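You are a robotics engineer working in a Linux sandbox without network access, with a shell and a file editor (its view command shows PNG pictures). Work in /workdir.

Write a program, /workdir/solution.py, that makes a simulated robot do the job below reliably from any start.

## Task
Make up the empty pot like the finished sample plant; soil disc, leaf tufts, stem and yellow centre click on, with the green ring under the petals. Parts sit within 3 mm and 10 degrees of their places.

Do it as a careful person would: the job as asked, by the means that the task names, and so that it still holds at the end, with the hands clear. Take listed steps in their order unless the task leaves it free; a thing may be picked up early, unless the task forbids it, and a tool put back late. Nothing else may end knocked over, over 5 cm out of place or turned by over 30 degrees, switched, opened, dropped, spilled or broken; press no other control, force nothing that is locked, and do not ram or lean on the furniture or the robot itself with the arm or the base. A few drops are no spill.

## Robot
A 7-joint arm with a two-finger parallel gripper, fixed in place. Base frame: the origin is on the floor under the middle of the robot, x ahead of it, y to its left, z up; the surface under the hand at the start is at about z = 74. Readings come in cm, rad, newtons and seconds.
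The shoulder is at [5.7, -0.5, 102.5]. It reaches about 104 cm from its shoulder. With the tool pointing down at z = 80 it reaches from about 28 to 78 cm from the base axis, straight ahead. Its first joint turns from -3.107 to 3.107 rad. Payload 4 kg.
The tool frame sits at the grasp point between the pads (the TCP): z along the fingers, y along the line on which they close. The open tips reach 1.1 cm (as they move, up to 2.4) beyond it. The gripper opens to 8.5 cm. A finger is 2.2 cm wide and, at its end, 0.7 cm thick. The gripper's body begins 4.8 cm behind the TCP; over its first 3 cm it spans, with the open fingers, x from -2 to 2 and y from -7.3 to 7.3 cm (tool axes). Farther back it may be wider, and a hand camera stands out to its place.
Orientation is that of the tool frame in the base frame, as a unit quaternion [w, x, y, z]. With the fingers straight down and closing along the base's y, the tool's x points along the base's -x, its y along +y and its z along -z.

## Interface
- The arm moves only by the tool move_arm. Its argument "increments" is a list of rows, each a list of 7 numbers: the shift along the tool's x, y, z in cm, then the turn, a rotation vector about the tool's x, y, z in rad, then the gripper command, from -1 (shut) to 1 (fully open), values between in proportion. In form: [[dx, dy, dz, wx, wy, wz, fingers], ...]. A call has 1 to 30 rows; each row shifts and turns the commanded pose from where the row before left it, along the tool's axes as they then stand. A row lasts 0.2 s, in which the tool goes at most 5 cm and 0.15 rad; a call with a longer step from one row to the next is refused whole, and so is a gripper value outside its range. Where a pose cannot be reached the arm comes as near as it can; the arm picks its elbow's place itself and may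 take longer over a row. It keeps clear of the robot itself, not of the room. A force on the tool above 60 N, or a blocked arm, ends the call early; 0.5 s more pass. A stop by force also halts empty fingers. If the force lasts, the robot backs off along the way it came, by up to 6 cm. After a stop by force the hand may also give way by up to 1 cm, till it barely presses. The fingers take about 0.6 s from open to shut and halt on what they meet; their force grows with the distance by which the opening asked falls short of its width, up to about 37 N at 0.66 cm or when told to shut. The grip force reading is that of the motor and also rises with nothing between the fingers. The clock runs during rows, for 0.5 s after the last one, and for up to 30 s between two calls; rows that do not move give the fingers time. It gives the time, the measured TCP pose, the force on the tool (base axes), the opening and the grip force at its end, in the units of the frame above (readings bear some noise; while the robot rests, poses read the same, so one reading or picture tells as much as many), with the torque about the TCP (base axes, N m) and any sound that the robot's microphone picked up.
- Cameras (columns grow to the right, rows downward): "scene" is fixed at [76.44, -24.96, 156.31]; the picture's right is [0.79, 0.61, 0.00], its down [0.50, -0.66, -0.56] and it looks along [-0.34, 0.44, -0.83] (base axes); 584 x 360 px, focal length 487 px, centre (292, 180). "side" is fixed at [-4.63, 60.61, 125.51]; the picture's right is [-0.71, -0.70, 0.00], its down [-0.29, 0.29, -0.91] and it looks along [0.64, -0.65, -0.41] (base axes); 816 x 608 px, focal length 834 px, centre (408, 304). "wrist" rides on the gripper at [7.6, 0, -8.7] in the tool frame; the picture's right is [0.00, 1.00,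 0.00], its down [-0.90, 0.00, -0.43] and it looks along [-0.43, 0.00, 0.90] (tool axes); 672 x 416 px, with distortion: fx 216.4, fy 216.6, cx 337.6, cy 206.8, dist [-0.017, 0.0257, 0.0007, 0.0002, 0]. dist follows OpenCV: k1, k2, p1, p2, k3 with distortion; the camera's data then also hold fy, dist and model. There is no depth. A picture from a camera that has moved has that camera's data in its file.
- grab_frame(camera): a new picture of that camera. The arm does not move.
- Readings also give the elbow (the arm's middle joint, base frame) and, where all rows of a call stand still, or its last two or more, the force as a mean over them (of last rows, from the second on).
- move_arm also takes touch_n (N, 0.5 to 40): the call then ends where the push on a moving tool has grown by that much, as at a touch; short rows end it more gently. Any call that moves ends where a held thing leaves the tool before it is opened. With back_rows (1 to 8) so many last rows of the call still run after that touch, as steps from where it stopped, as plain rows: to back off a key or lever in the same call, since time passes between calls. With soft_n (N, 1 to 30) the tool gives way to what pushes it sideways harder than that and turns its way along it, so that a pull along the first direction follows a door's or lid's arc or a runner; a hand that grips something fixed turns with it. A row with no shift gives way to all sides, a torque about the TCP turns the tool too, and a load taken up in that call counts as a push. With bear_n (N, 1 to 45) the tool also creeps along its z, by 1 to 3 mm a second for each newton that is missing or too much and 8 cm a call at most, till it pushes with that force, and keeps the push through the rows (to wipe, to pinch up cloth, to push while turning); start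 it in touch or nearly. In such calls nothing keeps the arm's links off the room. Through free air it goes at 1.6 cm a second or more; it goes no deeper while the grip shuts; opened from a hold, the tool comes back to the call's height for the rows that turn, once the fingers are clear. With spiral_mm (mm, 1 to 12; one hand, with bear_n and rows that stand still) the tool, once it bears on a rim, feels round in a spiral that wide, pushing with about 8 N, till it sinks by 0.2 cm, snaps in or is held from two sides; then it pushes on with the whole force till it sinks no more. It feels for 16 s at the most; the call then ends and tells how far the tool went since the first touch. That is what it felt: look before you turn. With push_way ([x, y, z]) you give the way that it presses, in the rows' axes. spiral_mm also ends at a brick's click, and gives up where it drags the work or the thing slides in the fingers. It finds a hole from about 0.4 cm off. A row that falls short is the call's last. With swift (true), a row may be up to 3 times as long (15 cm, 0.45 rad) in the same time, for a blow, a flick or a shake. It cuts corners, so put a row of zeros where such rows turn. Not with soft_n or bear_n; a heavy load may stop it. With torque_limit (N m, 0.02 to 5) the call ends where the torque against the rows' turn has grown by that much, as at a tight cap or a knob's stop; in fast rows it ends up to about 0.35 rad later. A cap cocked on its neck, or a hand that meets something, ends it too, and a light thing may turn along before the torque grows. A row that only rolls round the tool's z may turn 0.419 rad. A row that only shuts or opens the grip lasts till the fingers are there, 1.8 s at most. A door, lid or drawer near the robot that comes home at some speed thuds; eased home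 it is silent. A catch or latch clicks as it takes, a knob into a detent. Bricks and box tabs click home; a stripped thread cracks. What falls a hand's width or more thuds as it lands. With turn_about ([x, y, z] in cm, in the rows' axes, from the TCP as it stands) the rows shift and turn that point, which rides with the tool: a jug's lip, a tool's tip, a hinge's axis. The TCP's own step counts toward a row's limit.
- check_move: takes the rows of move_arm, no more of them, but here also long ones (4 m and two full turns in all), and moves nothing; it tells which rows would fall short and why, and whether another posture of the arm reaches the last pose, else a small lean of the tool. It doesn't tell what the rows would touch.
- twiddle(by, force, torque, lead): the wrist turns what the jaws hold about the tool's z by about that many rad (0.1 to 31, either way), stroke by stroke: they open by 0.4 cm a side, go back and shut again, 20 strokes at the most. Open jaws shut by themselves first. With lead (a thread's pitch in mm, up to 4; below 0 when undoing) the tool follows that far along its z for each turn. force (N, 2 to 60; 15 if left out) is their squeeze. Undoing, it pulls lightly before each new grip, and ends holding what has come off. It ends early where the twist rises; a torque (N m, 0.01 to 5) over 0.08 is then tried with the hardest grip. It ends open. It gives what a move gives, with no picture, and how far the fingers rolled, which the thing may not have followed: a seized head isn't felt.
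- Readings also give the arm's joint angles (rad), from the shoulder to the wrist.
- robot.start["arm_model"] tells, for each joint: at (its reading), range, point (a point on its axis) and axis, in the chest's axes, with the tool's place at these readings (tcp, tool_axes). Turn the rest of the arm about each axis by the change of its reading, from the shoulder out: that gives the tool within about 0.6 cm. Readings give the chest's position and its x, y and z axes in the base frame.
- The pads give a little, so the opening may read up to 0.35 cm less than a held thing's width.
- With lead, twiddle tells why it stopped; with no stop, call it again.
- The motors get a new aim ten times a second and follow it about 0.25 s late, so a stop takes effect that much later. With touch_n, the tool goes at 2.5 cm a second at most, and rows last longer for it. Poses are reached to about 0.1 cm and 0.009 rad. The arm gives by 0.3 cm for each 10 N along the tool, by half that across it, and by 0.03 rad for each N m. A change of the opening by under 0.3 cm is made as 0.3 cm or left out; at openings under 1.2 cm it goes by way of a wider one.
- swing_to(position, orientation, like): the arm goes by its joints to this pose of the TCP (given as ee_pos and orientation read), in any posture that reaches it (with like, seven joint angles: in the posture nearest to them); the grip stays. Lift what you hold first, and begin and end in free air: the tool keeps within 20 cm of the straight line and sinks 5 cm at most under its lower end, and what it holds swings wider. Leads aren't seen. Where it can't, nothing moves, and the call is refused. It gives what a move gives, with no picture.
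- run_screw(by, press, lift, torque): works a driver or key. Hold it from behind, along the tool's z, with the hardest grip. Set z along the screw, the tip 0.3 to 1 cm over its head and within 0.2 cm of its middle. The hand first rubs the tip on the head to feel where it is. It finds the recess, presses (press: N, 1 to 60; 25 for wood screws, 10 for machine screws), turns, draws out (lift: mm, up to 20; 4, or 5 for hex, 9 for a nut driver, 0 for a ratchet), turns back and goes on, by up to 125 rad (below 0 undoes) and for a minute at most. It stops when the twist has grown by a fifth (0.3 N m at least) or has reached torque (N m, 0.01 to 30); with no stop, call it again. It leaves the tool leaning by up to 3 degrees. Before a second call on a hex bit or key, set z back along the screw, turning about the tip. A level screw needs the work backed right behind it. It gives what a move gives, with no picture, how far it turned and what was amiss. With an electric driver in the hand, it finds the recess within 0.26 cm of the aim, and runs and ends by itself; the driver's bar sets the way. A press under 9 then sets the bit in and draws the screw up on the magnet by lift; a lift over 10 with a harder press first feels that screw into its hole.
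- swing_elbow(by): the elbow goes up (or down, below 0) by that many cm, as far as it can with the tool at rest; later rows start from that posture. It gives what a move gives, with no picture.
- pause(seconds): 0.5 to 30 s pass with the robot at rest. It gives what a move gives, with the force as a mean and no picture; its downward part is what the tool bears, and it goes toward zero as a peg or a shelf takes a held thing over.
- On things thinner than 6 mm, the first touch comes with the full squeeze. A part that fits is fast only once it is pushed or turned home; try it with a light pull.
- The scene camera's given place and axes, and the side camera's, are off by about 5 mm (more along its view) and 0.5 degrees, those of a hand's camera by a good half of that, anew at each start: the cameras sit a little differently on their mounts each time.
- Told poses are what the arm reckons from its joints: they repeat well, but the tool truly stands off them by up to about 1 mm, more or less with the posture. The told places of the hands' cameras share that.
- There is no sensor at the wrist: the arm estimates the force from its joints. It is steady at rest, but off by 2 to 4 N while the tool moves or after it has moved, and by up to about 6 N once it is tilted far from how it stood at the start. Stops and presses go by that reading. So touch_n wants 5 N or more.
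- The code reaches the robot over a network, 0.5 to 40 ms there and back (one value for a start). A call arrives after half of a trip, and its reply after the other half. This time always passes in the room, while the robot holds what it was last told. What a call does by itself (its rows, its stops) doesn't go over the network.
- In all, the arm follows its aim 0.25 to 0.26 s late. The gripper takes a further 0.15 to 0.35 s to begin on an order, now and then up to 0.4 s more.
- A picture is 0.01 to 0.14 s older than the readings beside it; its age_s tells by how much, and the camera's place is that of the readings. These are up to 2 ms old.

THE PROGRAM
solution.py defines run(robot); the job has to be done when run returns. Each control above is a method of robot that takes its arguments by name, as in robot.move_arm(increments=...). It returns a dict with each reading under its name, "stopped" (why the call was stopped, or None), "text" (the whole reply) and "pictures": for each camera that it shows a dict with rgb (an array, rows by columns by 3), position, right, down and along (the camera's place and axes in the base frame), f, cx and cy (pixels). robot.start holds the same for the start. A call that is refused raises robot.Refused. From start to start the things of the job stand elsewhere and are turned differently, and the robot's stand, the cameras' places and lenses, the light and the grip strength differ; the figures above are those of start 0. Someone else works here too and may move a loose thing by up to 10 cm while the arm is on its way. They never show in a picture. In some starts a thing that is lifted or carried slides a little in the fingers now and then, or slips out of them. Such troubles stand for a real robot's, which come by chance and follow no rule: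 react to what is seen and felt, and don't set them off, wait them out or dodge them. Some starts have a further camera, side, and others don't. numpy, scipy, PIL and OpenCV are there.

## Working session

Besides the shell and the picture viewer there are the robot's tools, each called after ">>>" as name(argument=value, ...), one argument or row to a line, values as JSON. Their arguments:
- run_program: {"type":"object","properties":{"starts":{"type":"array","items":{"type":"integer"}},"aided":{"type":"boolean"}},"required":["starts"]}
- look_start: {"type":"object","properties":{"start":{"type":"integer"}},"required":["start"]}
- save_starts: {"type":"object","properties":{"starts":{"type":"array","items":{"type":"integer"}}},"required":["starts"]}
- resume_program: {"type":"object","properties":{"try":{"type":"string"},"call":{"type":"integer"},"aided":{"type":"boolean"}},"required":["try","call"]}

Start 0 reads:
clock: 0.0
ee_pos: [45.22, 8.33, 112.25]
orientation: [0.0, 0.0, 1.0, 0.0]
force: [0.0, 0.0, 0.0]
torque: [0.0, 0.0, 0.0]
finger_gap: 8.53
gripper_force: 0.1
joint angles: [-0.562, 0.415, -1.203, 1.353, 0.387, 1.627, 2.555]
elbow: [19.4, -9.61, 141.17]
chest position: [0.0, -0.02, 102.49]
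chest axes: [[1.0, 0.0004, 0.0], [-0.0004, 1.0, 0.0], [0.0, 0.0, 1.0]]
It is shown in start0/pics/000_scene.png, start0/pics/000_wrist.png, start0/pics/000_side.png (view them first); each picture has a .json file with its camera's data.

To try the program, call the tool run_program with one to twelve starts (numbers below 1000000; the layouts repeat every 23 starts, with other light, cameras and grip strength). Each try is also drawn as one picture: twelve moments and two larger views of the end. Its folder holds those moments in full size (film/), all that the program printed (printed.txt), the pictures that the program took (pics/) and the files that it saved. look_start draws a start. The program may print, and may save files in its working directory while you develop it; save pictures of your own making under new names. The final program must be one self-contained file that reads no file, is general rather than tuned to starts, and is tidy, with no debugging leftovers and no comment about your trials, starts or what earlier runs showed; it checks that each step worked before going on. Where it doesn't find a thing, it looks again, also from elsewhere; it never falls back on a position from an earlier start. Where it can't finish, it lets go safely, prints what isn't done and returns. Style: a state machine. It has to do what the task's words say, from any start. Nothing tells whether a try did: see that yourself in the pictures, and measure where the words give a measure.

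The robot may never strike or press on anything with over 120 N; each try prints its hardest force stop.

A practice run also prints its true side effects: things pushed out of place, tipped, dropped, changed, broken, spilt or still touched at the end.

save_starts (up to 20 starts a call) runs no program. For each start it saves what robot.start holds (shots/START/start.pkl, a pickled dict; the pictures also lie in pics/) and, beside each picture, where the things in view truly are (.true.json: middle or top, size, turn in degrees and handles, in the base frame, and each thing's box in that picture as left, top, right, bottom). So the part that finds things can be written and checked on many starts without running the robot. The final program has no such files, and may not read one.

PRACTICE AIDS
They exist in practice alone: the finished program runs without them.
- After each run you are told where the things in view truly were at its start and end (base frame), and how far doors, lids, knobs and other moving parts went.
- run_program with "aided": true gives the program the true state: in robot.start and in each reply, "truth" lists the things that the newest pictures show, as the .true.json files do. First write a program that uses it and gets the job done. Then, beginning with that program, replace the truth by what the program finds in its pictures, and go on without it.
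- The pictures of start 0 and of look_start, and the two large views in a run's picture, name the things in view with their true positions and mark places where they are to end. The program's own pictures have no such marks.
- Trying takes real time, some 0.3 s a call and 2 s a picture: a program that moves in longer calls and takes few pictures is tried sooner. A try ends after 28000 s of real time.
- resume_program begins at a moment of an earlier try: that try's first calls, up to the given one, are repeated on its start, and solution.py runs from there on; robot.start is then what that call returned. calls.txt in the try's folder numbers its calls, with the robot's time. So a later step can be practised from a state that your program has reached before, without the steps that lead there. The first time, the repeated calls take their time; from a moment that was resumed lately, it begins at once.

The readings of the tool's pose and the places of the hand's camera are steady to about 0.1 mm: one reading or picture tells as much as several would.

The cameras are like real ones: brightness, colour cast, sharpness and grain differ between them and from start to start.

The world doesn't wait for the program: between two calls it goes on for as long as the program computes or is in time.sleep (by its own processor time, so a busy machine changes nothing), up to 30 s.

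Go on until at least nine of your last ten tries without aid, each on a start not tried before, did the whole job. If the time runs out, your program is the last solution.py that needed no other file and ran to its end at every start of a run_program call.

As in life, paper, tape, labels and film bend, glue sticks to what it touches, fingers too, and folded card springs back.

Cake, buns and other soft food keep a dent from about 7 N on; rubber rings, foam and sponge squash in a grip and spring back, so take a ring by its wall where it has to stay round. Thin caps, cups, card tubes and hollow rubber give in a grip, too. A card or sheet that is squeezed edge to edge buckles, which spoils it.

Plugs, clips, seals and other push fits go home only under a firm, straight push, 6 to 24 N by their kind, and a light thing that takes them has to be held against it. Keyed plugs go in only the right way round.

```bash
cd /workdir; ls -laR . | head -50; cat start0/pics/*.json; nproc; free -g; python3 -c "import cv2, scipy, numpy, sys; print(cv2.__version__, scipy.__version__, numpy.__version__, sys.version)"
```

```text
.:
total 16
drwxr-xr-x  4 agent agent 4096 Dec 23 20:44 .
drwxr-xr-x 22 root  root  4096 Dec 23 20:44 ..
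drwxr-xr-x  2 agent agent 4096 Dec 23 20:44 pics
drwxr-xr-x  3 agent agent 4096 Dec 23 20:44 start0

./pics:
total 8
drwxr-xr-x 2 agent agent 4096 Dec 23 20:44 .
drwxr-xr-x 4 agent agent 4096 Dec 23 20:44 ..

./start0:
total 12
drwxr-xr-x 3 agent agent 4096 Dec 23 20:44 .
drwxr-xr-x 4 agent agent 4096 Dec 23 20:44 ..
drwxr-xr-x 2 agent agent 4096 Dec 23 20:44 pics

./start0/pics:
total 1368
drwxr-xr-x 2 agent agent   4096 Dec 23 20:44 .
drwxr-xr-x 3 agent agent   4096 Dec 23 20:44 ..
-rw-r--r-- 1 agent agent    193 Jan  1  1970 000_scene.json
-rw-r--r-- 1 agent agent 354244 Jan  1  1970 000_scene.png
-rw-r--r-- 1 agent agent    193 Jan  1  1970 000_side.json
-rw-r--r-- 1 agent agent 631317 Jan  1  1970 000_side.png
-rw-r--r-- 1 agent agent    268 Jan  1  1970 000_wrist.json
-rw-r--r-- 1 agent agent 386925 Jan  1  1970 000_wrist.png
{"position": [76.44, -24.96, 156.31], "right": [0.7942, 0.6076, 0.0], "down": [0.5043, -0.6592, -0.5577], "along": [-0.3389, 0.443, -0.83], "f": 486.8, "cx": 292.0, "cy": 180.0, "age_s": 0.087}{"position": [-4.63, 60.61, 125.51], "right": [-0.7132, -0.7009, 0.0], "down": [-0.286, 0.291, -0.913], "along": [0.6399, -0.6512, -0.408], "f": 834.3, "cx": 408.0, "cy": 304.0, "age_s": 0.064}{"position": [37.55, 8.41, 120.8], "right": [-0.0003, 1.0, 0.0005], "down": [0.9021, 0.0001, 0.4314], "along": [0.4314, 0.0007, -0.9021], "f": 216.4, "cx": 337.6, "cy": 206.8, "fy": 216.6, "dist": [-0.017, 0.0257, 0.0007, 0.0002, 0], "model": "radial", "age_s": 0.029}2
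               total        used        free      shared  buff/cache   available
Mem:               3           0           3           0           0           3
Swap:              0           0           0
4.12.0 1.16.1 2.3.5 3.13.15 (main, Aug  5 2026, 12:25:43) [GCC 15.3.0]
```

View /workdir/start0/pics/000_scene.png

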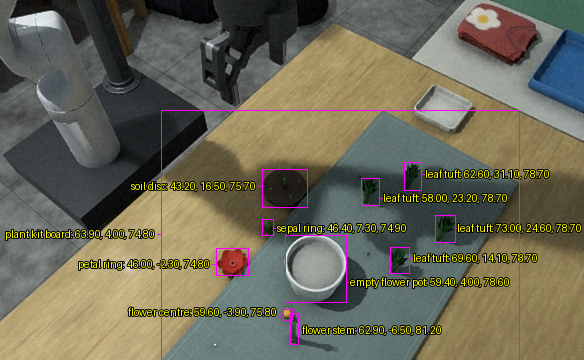

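View /workdir/start0/pics/000_wrist.png

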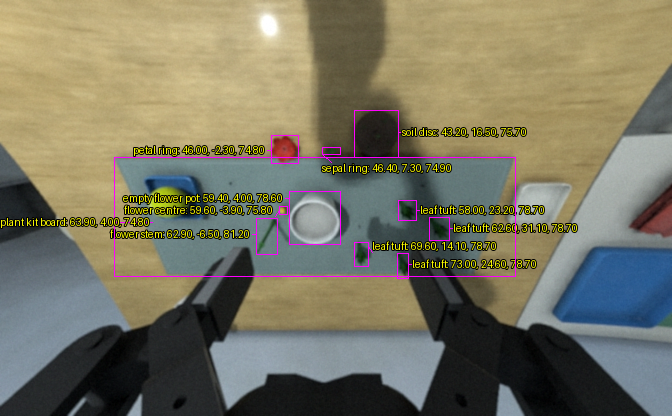

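View /workdir/start0/pics/000_side.png

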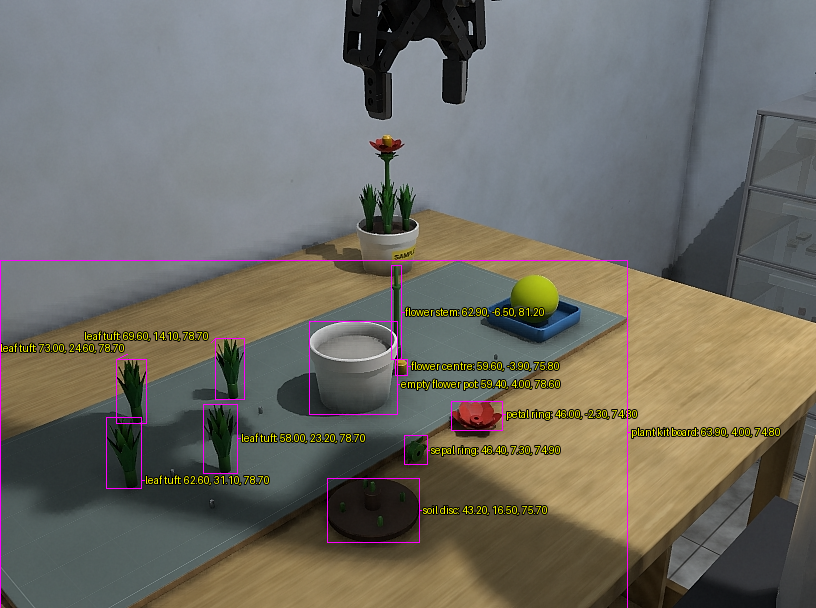

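>>> save_starts(
  starts=[0,1,2,3,4,5,6,7,8,9,10,11],
)

```text
shots/0: start.pkl, pics/000_scene.true.json, pics/000_wrist.true.json, pics/000_side.true.json
shots/1: start.pkl, pics/000_scene.true.json, pics/000_wrist.true.json, pics/000_side.true.json
shots/2: start.pkl, pics/000_scene.true.json, pics/000_wrist.true.json, pics/000_side.true.json
shots/3: start.pkl, pics/000_scene.true.json, pics/000_wrist.true.json, pics/000_side.true.json
shots/4: start.pkl, pics/000_scene.true.json, pics/000_wrist.true.json, pics/000_side.true.json
shots/5: start.pkl, pics/000_scene.true.json, pics/000_wrist.true.json, pics/000_side.true.json
shots/6: start.pkl, pics/000_scene.true.json, pics/000_wrist.true.json, pics/000_side.true.json
shots/7: start.pkl, pics/000_scene.true.json, pics/000_wrist.true.json, pics/000_side.true.json
shots/8: start.pkl, pics/000_scene.true.json, pics/000_wrist.true.json, pics/000_side.true.json
shots/9: start.pkl, pics/000_scene.true.json, pics/000_wrist.true.json, pics/000_side.true.json
shots/10: start.pkl, pics/000_scene.true.json, pics/000_wrist.true.json, pics/000_side.true.json
shots/11: start.pkl, pics/000_scene.true.json, pics/000_wrist.true.json, pics/000_side.true.json
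```

```bash
cd /workdir; ls -R shots/0 shots/1; for c in scene wrist side; do cat shots/0/pics/000_$c.true.json; echo; done; python3 -c "
import pickle
d=pickle.load(open('shots/0/start.pkl','rb'))
for k,v in d.items():
    if k=='pictures':
        for c,p in v.items(): print(c,{a:(b if a!='rgb' else b.shape) for a,b in p.items()})
    else: print(k,v)
"
```

```text
shots/0:
pics
start.pkl

shots/0/pics:
000_scene.json
000_scene.png
000_scene.true.json
000_side.json
000_side.png
000_side.true.json
000_wrist.json
000_wrist.png
000_wrist.true.json

shots/1:
pics
start.pkl

shots/1/pics:
000_scene.json
000_scene.png
000_scene.true.json
000_side.json
000_side.png
000_side.true.json
000_wrist.json
000_wrist.png
000_wrist.true.json
{"time_s": 0.0, "things": [{"name": "empty flower pot", "centre": [59.4, 4.0, 78.6], "size": [10.1, 10.1, 7.5], "yaw": -90.0, "tilt": 0, "foot_top_z": [74.9, 82.4], "box": [285, 235, 346, 302]}, {"name": "sepal ring", "centre": [46.4, 7.3, 74.9], "size": [2.0, 2.0, 1.0], "yaw": 94.0, "tilt": 90, "foot_top_z": [73.6, 76.2], "box": [262, 219, 273, 235]}, {"name": "petal ring", "centre": [46.0, -2.3, 74.8], "size": [5.8, 5.1, 1.5], "yaw": 163.0, "tilt": 3, "foot_top_z": [73.8, 75.8], "box": [216, 248, 248, 275]}, {"name": "soil disc", "centre": [43.2, 16.5, 75.7], "size": [8.9, 8.9, 3.5], "yaw": -165.0, "tilt": 0, "foot_top_z": [74.0, 77.5], "box": [262, 169, 307, 207]}, {"name": "leaf tuft", "centre": [73.0, 24.6, 78.7], "size": [3.4, 3.3, 7.7], "yaw": 49.0, "tilt": 0, "foot_top_z": [74.9, 82.6], "box": [435, 215, 455, 242]}, {"name": "leaf tuft", "centre": [69.6, 14.1, 78.7], "size": [3.4, 3.3, 7.7], "yaw": -178.0, "tilt": 0, "foot_top_z": [74.9, 82.6], "box": [390, 247, 409, 273]}, {"name": "leaf tuft", "centre": [62.6, 31.1, 78.7], "size": [3.4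, 3.3, 7.7], "yaw": -103.0, "tilt": 0, "foot_top_z": [74.9, 82.6], "box": [404, 162, 421, 190]}, {"name": "leaf tuft", "centre": [58.0, 23.2, 78.7], "size": [3.4, 3.3, 7.7], "yaw": -137.0, "tilt": 0, "foot_top_z": [74.9, 82.6], "box": [361, 178, 379, 205]}, {"name": "flower stem", "centre": [62.9, -6.5, 81.2], "size": [1.2, 1.2, 12.6], "yaw": -90.0, "tilt": 0, "foot_top_z": [74.9, 87.5], "box": [290, 313, 298, 344]}, {"name": "flower centre", "centre": [59.6, -3.9, 75.8], "size": [1.5, 1.5, 1.8], "yaw": 41.0, "tilt": 0, "foot_top_z": [74.9, 76.6], "box": [283, 309, 292, 320]}, {"name": "plant kit board", "centre": [63.9, 4.0, 74.8], "size": [84.0, 32.0, 1.7], "yaw": -90.0, "tilt": 0, "foot_top_z": [74.0, 75.7], "box": [161, 110, 519, 360]}]}
{"time_s": 0.0, "things": [{"name": "empty flower pot", "centre": [59.4, 4.0, 78.6], "size": [10.1, 10.1, 7.5], "yaw": -90.0, "tilt": 0, "foot_top_z": [74.9, 82.4], "box": [289, 191, 340, 244]}, {"name": "sepal ring", "centre": [46.4, 7.3, 74.9], "size": [2.0, 2.0, 1.0], "yaw": 94.0, "tilt": 90, "foot_top_z": [73.6, 76.2], "box": [322, 147, 340, 154]}, {"name": "petal ring", "centre": [46.0, -2.3, 74.8], "size": [5.8, 5.1, 1.5], "yaw": 163.0, "tilt": 3, "foot_top_z": [73.8, 75.8], "box": [271, 135, 298, 163]}, {"name": "soil disc", "centre": [43.2, 16.5, 75.7], "size": [8.9, 8.9, 3.5], "yaw": -165.0, "tilt": 0, "foot_top_z": [74.0, 77.5], "box": [354, 110, 398, 157]}, {"name": "leaf tuft", "centre": [73.0, 24.6, 78.7], "size": [3.4, 3.3, 7.7], "yaw": 49.0, "tilt": 0, "foot_top_z": [74.9, 82.6], "box": [397, 253, 408, 278]}, {"name": "leaf tuft", "centre": [69.6, 14.1, 78.7], "size": [3.4, 3.3, 7.7], "yaw": -178.0, "tilt": 0, "foot_top_z": [74.9, 82.6], "box": [354, 242, 368, 266]}, {"name": "leaf tuft", "centre": [62.6, 31.1, 78.7],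 "size": [3.4, 3.3, 7.7], "yaw": -103.0, "tilt": 0, "foot_top_z": [74.9, 82.6], "box": [429, 217, 449, 240]}, {"name": "leaf tuft", "centre": [58.0, 23.2, 78.7], "size": [3.4, 3.3, 7.7], "yaw": -137.0, "tilt": 0, "foot_top_z": [74.9, 82.6], "box": [398, 200, 416, 220]}, {"name": "flower stem", "centre": [62.9, -6.5, 81.2], "size": [1.2, 1.2, 12.6], "yaw": -90.0, "tilt": 0, "foot_top_z": [74.9, 87.5], "box": [256, 218, 277, 254]}, {"name": "flower centre", "centre": [59.6, -3.9, 75.8], "size": [1.5, 1.5, 1.8], "yaw": 41.0, "tilt": 0, "foot_top_z": [74.9, 76.6], "box": [279, 206, 287, 214]}, {"name": "plant kit board", "centre": [63.9, 4.0, 74.8], "size": [84.0, 32.0, 1.7], "yaw": -90.0, "tilt": 0, "foot_top_z": [74.0, 75.7], "box": [114, 157, 515, 276]}]}
{"time_s": 0.0, "things": [{"name": "empty flower pot", "centre": [59.4, 4.0, 78.6], "size": [10.1, 10.1, 7.5], "yaw": -90.0, "tilt": 0, "foot_top_z": [74.9, 82.4], "box": [309, 321, 397, 414]}, {"name": "sepal ring", "centre": [46.4, 7.3, 74.9], "size": [2.0, 2.0, 1.0], "yaw": 94.0, "tilt": 90, "foot_top_z": [73.6, 76.2], "box": [404, 435, 427, 464]}, {"name": "petal ring", "centre": [46.0, -2.3, 74.8], "size": [5.8, 5.1, 1.5], "yaw": 163.0, "tilt": 3, "foot_top_z": [73.8, 75.8], "box": [451, 401, 502, 430]}, {"name": "soil disc", "centre": [43.2, 16.5, 75.7], "size": [8.9, 8.9, 3.5], "yaw": -165.0, "tilt": 0, "foot_top_z": [74.0, 77.5], "box": [327, 478, 419, 542]}, {"name": "leaf tuft", "centre": [73.0, 24.6, 78.7], "size": [3.4, 3.3, 7.7], "yaw": 49.0, "tilt": 0, "foot_top_z": [74.9, 82.6], "box": [116, 359, 146, 423]}, {"name": "leaf tuft", "centre": [69.6, 14.1, 78.7], "size": [3.4, 3.3, 7.7], "yaw": -178.0, "tilt": 0, "foot_top_z": [74.9, 82.6], "box": [215, 338, 244, 399]}, {"name": "leaf tuft", "centre": [62.6,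 31.1, 78.7], "size": [3.4, 3.3, 7.7], "yaw": -103.0, "tilt": 0, "foot_top_z": [74.9, 82.6], "box": [106, 417, 141, 488]}, {"name": "leaf tuft", "centre": [58.0, 23.2, 78.7], "size": [3.4, 3.3, 7.7], "yaw": -137.0, "tilt": 0, "foot_top_z": [74.9, 82.6], "box": [203, 404, 237, 473]}, {"name": "flower stem", "centre": [62.9, -6.5, 81.2], "size": [1.2, 1.2, 12.6], "yaw": -90.0, "tilt": 0, "foot_top_z": [74.9, 87.5], "box": [391, 265, 401, 359]}, {"name": "flower centre", "centre": [59.6, -3.9, 75.8], "size": [1.5, 1.5, 1.8], "yaw": 41.0, "tilt": 0, "foot_top_z": [74.9, 76.6], "box": [395, 359, 407, 375]}, {"name": "plant kit board", "centre": [63.9, 4.0, 74.8], "size": [84.0, 32.0, 1.7], "yaw": -90.0, "tilt": 0, "foot_top_z": [74.0, 75.7], "box": [0, 260, 627, 608]}]}
stopped None
text clock: 0.0
ee_pos: [45.22, 8.33, 112.25]
orientation: [0.0, 0.0, 1.0, 0.0]
force: [0.0, 0.0, 0.0]
torque: [0.0, 0.0, 0.0]
finger_gap: 8.53
gripper_force: 0.1
joint angles: [-0.562, 0.415, -1.203, 1.353, 0.387, 1.627, 2.555]
elbow: [19.4, -9.61, 141.17]
chest position: [0.0, -0.02, 102.49]
chest axes: [[1.0, 0.0004, 0.0], [-0.0004, 1.0, 0.0], [0.0, 0.0, 1.0]]
clock 0.0
ee_pos [45.22, 8.33, 112.25]
orientation [0.0, 0.0, 1.0, 0.0]
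force [0.0, 0.0, 0.0]
torque [0.0, 0.0, 0.0]
finger_gap 8.53
gripper_force 0.1
joint angles [-0.562, 0.415, -1.203, 1.353, 0.387, 1.627, 2.555]
elbow [19.4, -9.61, 141.17]
chest position [0.0, -0.02, 102.49]
chest axes [[1.0, 0.0004, 0.0], [-0.0004, 1.0, 0.0], [0.0, 0.0, 1.0]]
scene {'position': array([ 76.44, -24.96, 156.31]), 'right': array([0.7942, 0.6076, 0.    ]), 'down': array([ 0.5043, -0.6592, -0.5577]), 'along': array([-0.3389,  0.443 , -0.83  ]), 'f': 486.8, 'cx': 292.0, 'cy': 180.0, 'age_s': 0.087, 'rgb': (360, 584, 3)}
wrist {'position': array([ 37.55,   8.41, 120.8 ]), 'right': array([-3.e-04,  1.e+00,  5.e-04]), 'down': array([9.021e-01, 1.000e-04, 4.314e-01]), 'along': array([ 4.314e-01,  7.000e-04, -9.021e-01]), 'f': 216.4, 'cx': 337.6, 'cy': 206.8, 'fy': 216.6, 'dist': array([-0.017 ,  0.0257,  0.0007,  0.0002,  0.    ]), 'model': 'radial', 'age_s': 0.029, 'rgb': (416, 672, 3)}
side {'position': array([ -4.63,  60.61, 125.51]), 'right': array([-0.7132, -0.7009,  0.    ]), 'down': array([-0.286,  0.291, -0.913]), 'along': array([ 0.6399, -0.6512, -0.408 ]), 'f': 834.3, 'cx': 408.0, 'cy': 304.0, 'age_s': 0.064, 'rgb': (608, 816, 3)}
arm_model {'at': [-0.56217, 0.41591, -1.20218, 1.35298, 0.38764, 1.62595, 2.55569], 'range': [[-3.05433, 3.05433], [-2.19911, 2.19911], [-3.05433, 3.05433], [0.03491, 2.53073], [-3.05433, 3.05433], [-2.04204, 2.04204], [-3.05433, 3.05433]], 'point': [[6.0, 0.0, -12.84], [5.71, -0.45, 0.0], [12.56, -5.52, 19.25], [19.42, -9.57, 38.73], [36.41, 2.43, 40.13], [45.21, 8.3, 40.72], [45.21, 8.31, 23.97]], 'axis': [[0.0, 0.0, 1.0], [0.5331, 0.8461, 0.0], [-0.3418, 0.2154, -0.9148], [-0.5299, 0.7597, 0.3768], [-0.8317, -0.5525, -0.0556], [-0.5533, 0.833, -0.0006], [-0.0006, 0.0003, 1.0]], 'slides': [False, False, False, False, False, False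, False], 'tcp': [45.22, 8.3, 9.77], 'tool_axes': [[-1.0, -0.0004, -0.0006], [-0.0004, 1.0, -0.0003], [0.0006, -0.0003, -1.0]]}
```

>>> save_starts(
  starts=[12,13,14,15,16,17,18,19,20,21,22],
)

```text
shots/12: start.pkl, pics/000_scene.true.json, pics/000_wrist.true.json, pics/000_side.true.json
shots/13: start.pkl, pics/000_scene.true.json, pics/000_wrist.true.json, pics/000_side.true.json
shots/14: start.pkl, pics/000_scene.true.json, pics/000_wrist.true.json, pics/000_side.true.json
shots/15: start.pkl, pics/000_scene.true.json, pics/000_wrist.true.json, pics/000_side.true.json
shots/16: start.pkl, pics/000_scene.true.json, pics/000_wrist.true.json, pics/000_side.true.json
shots/17: start.pkl, pics/000_scene.true.json, pics/000_wrist.true.json, pics/000_side.true.json
shots/18: start.pkl, pics/000_scene.true.json, pics/000_wrist.true.json, pics/000_side.true.json
shots/19: start.pkl, pics/000_scene.true.json, pics/000_wrist.true.json, pics/000_side.true.json
shots/20: start.pkl, pics/000_scene.true.json, pics/000_wrist.true.json, pics/000_side.true.json
shots/21: start.pkl, pics/000_scene.true.json, pics/000_wrist.true.json, pics/000_side.true.json
shots/22: start.pkl, pics/000_scene.true.json, pics/000_wrist.true.json, pics/000_side.true.json
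```

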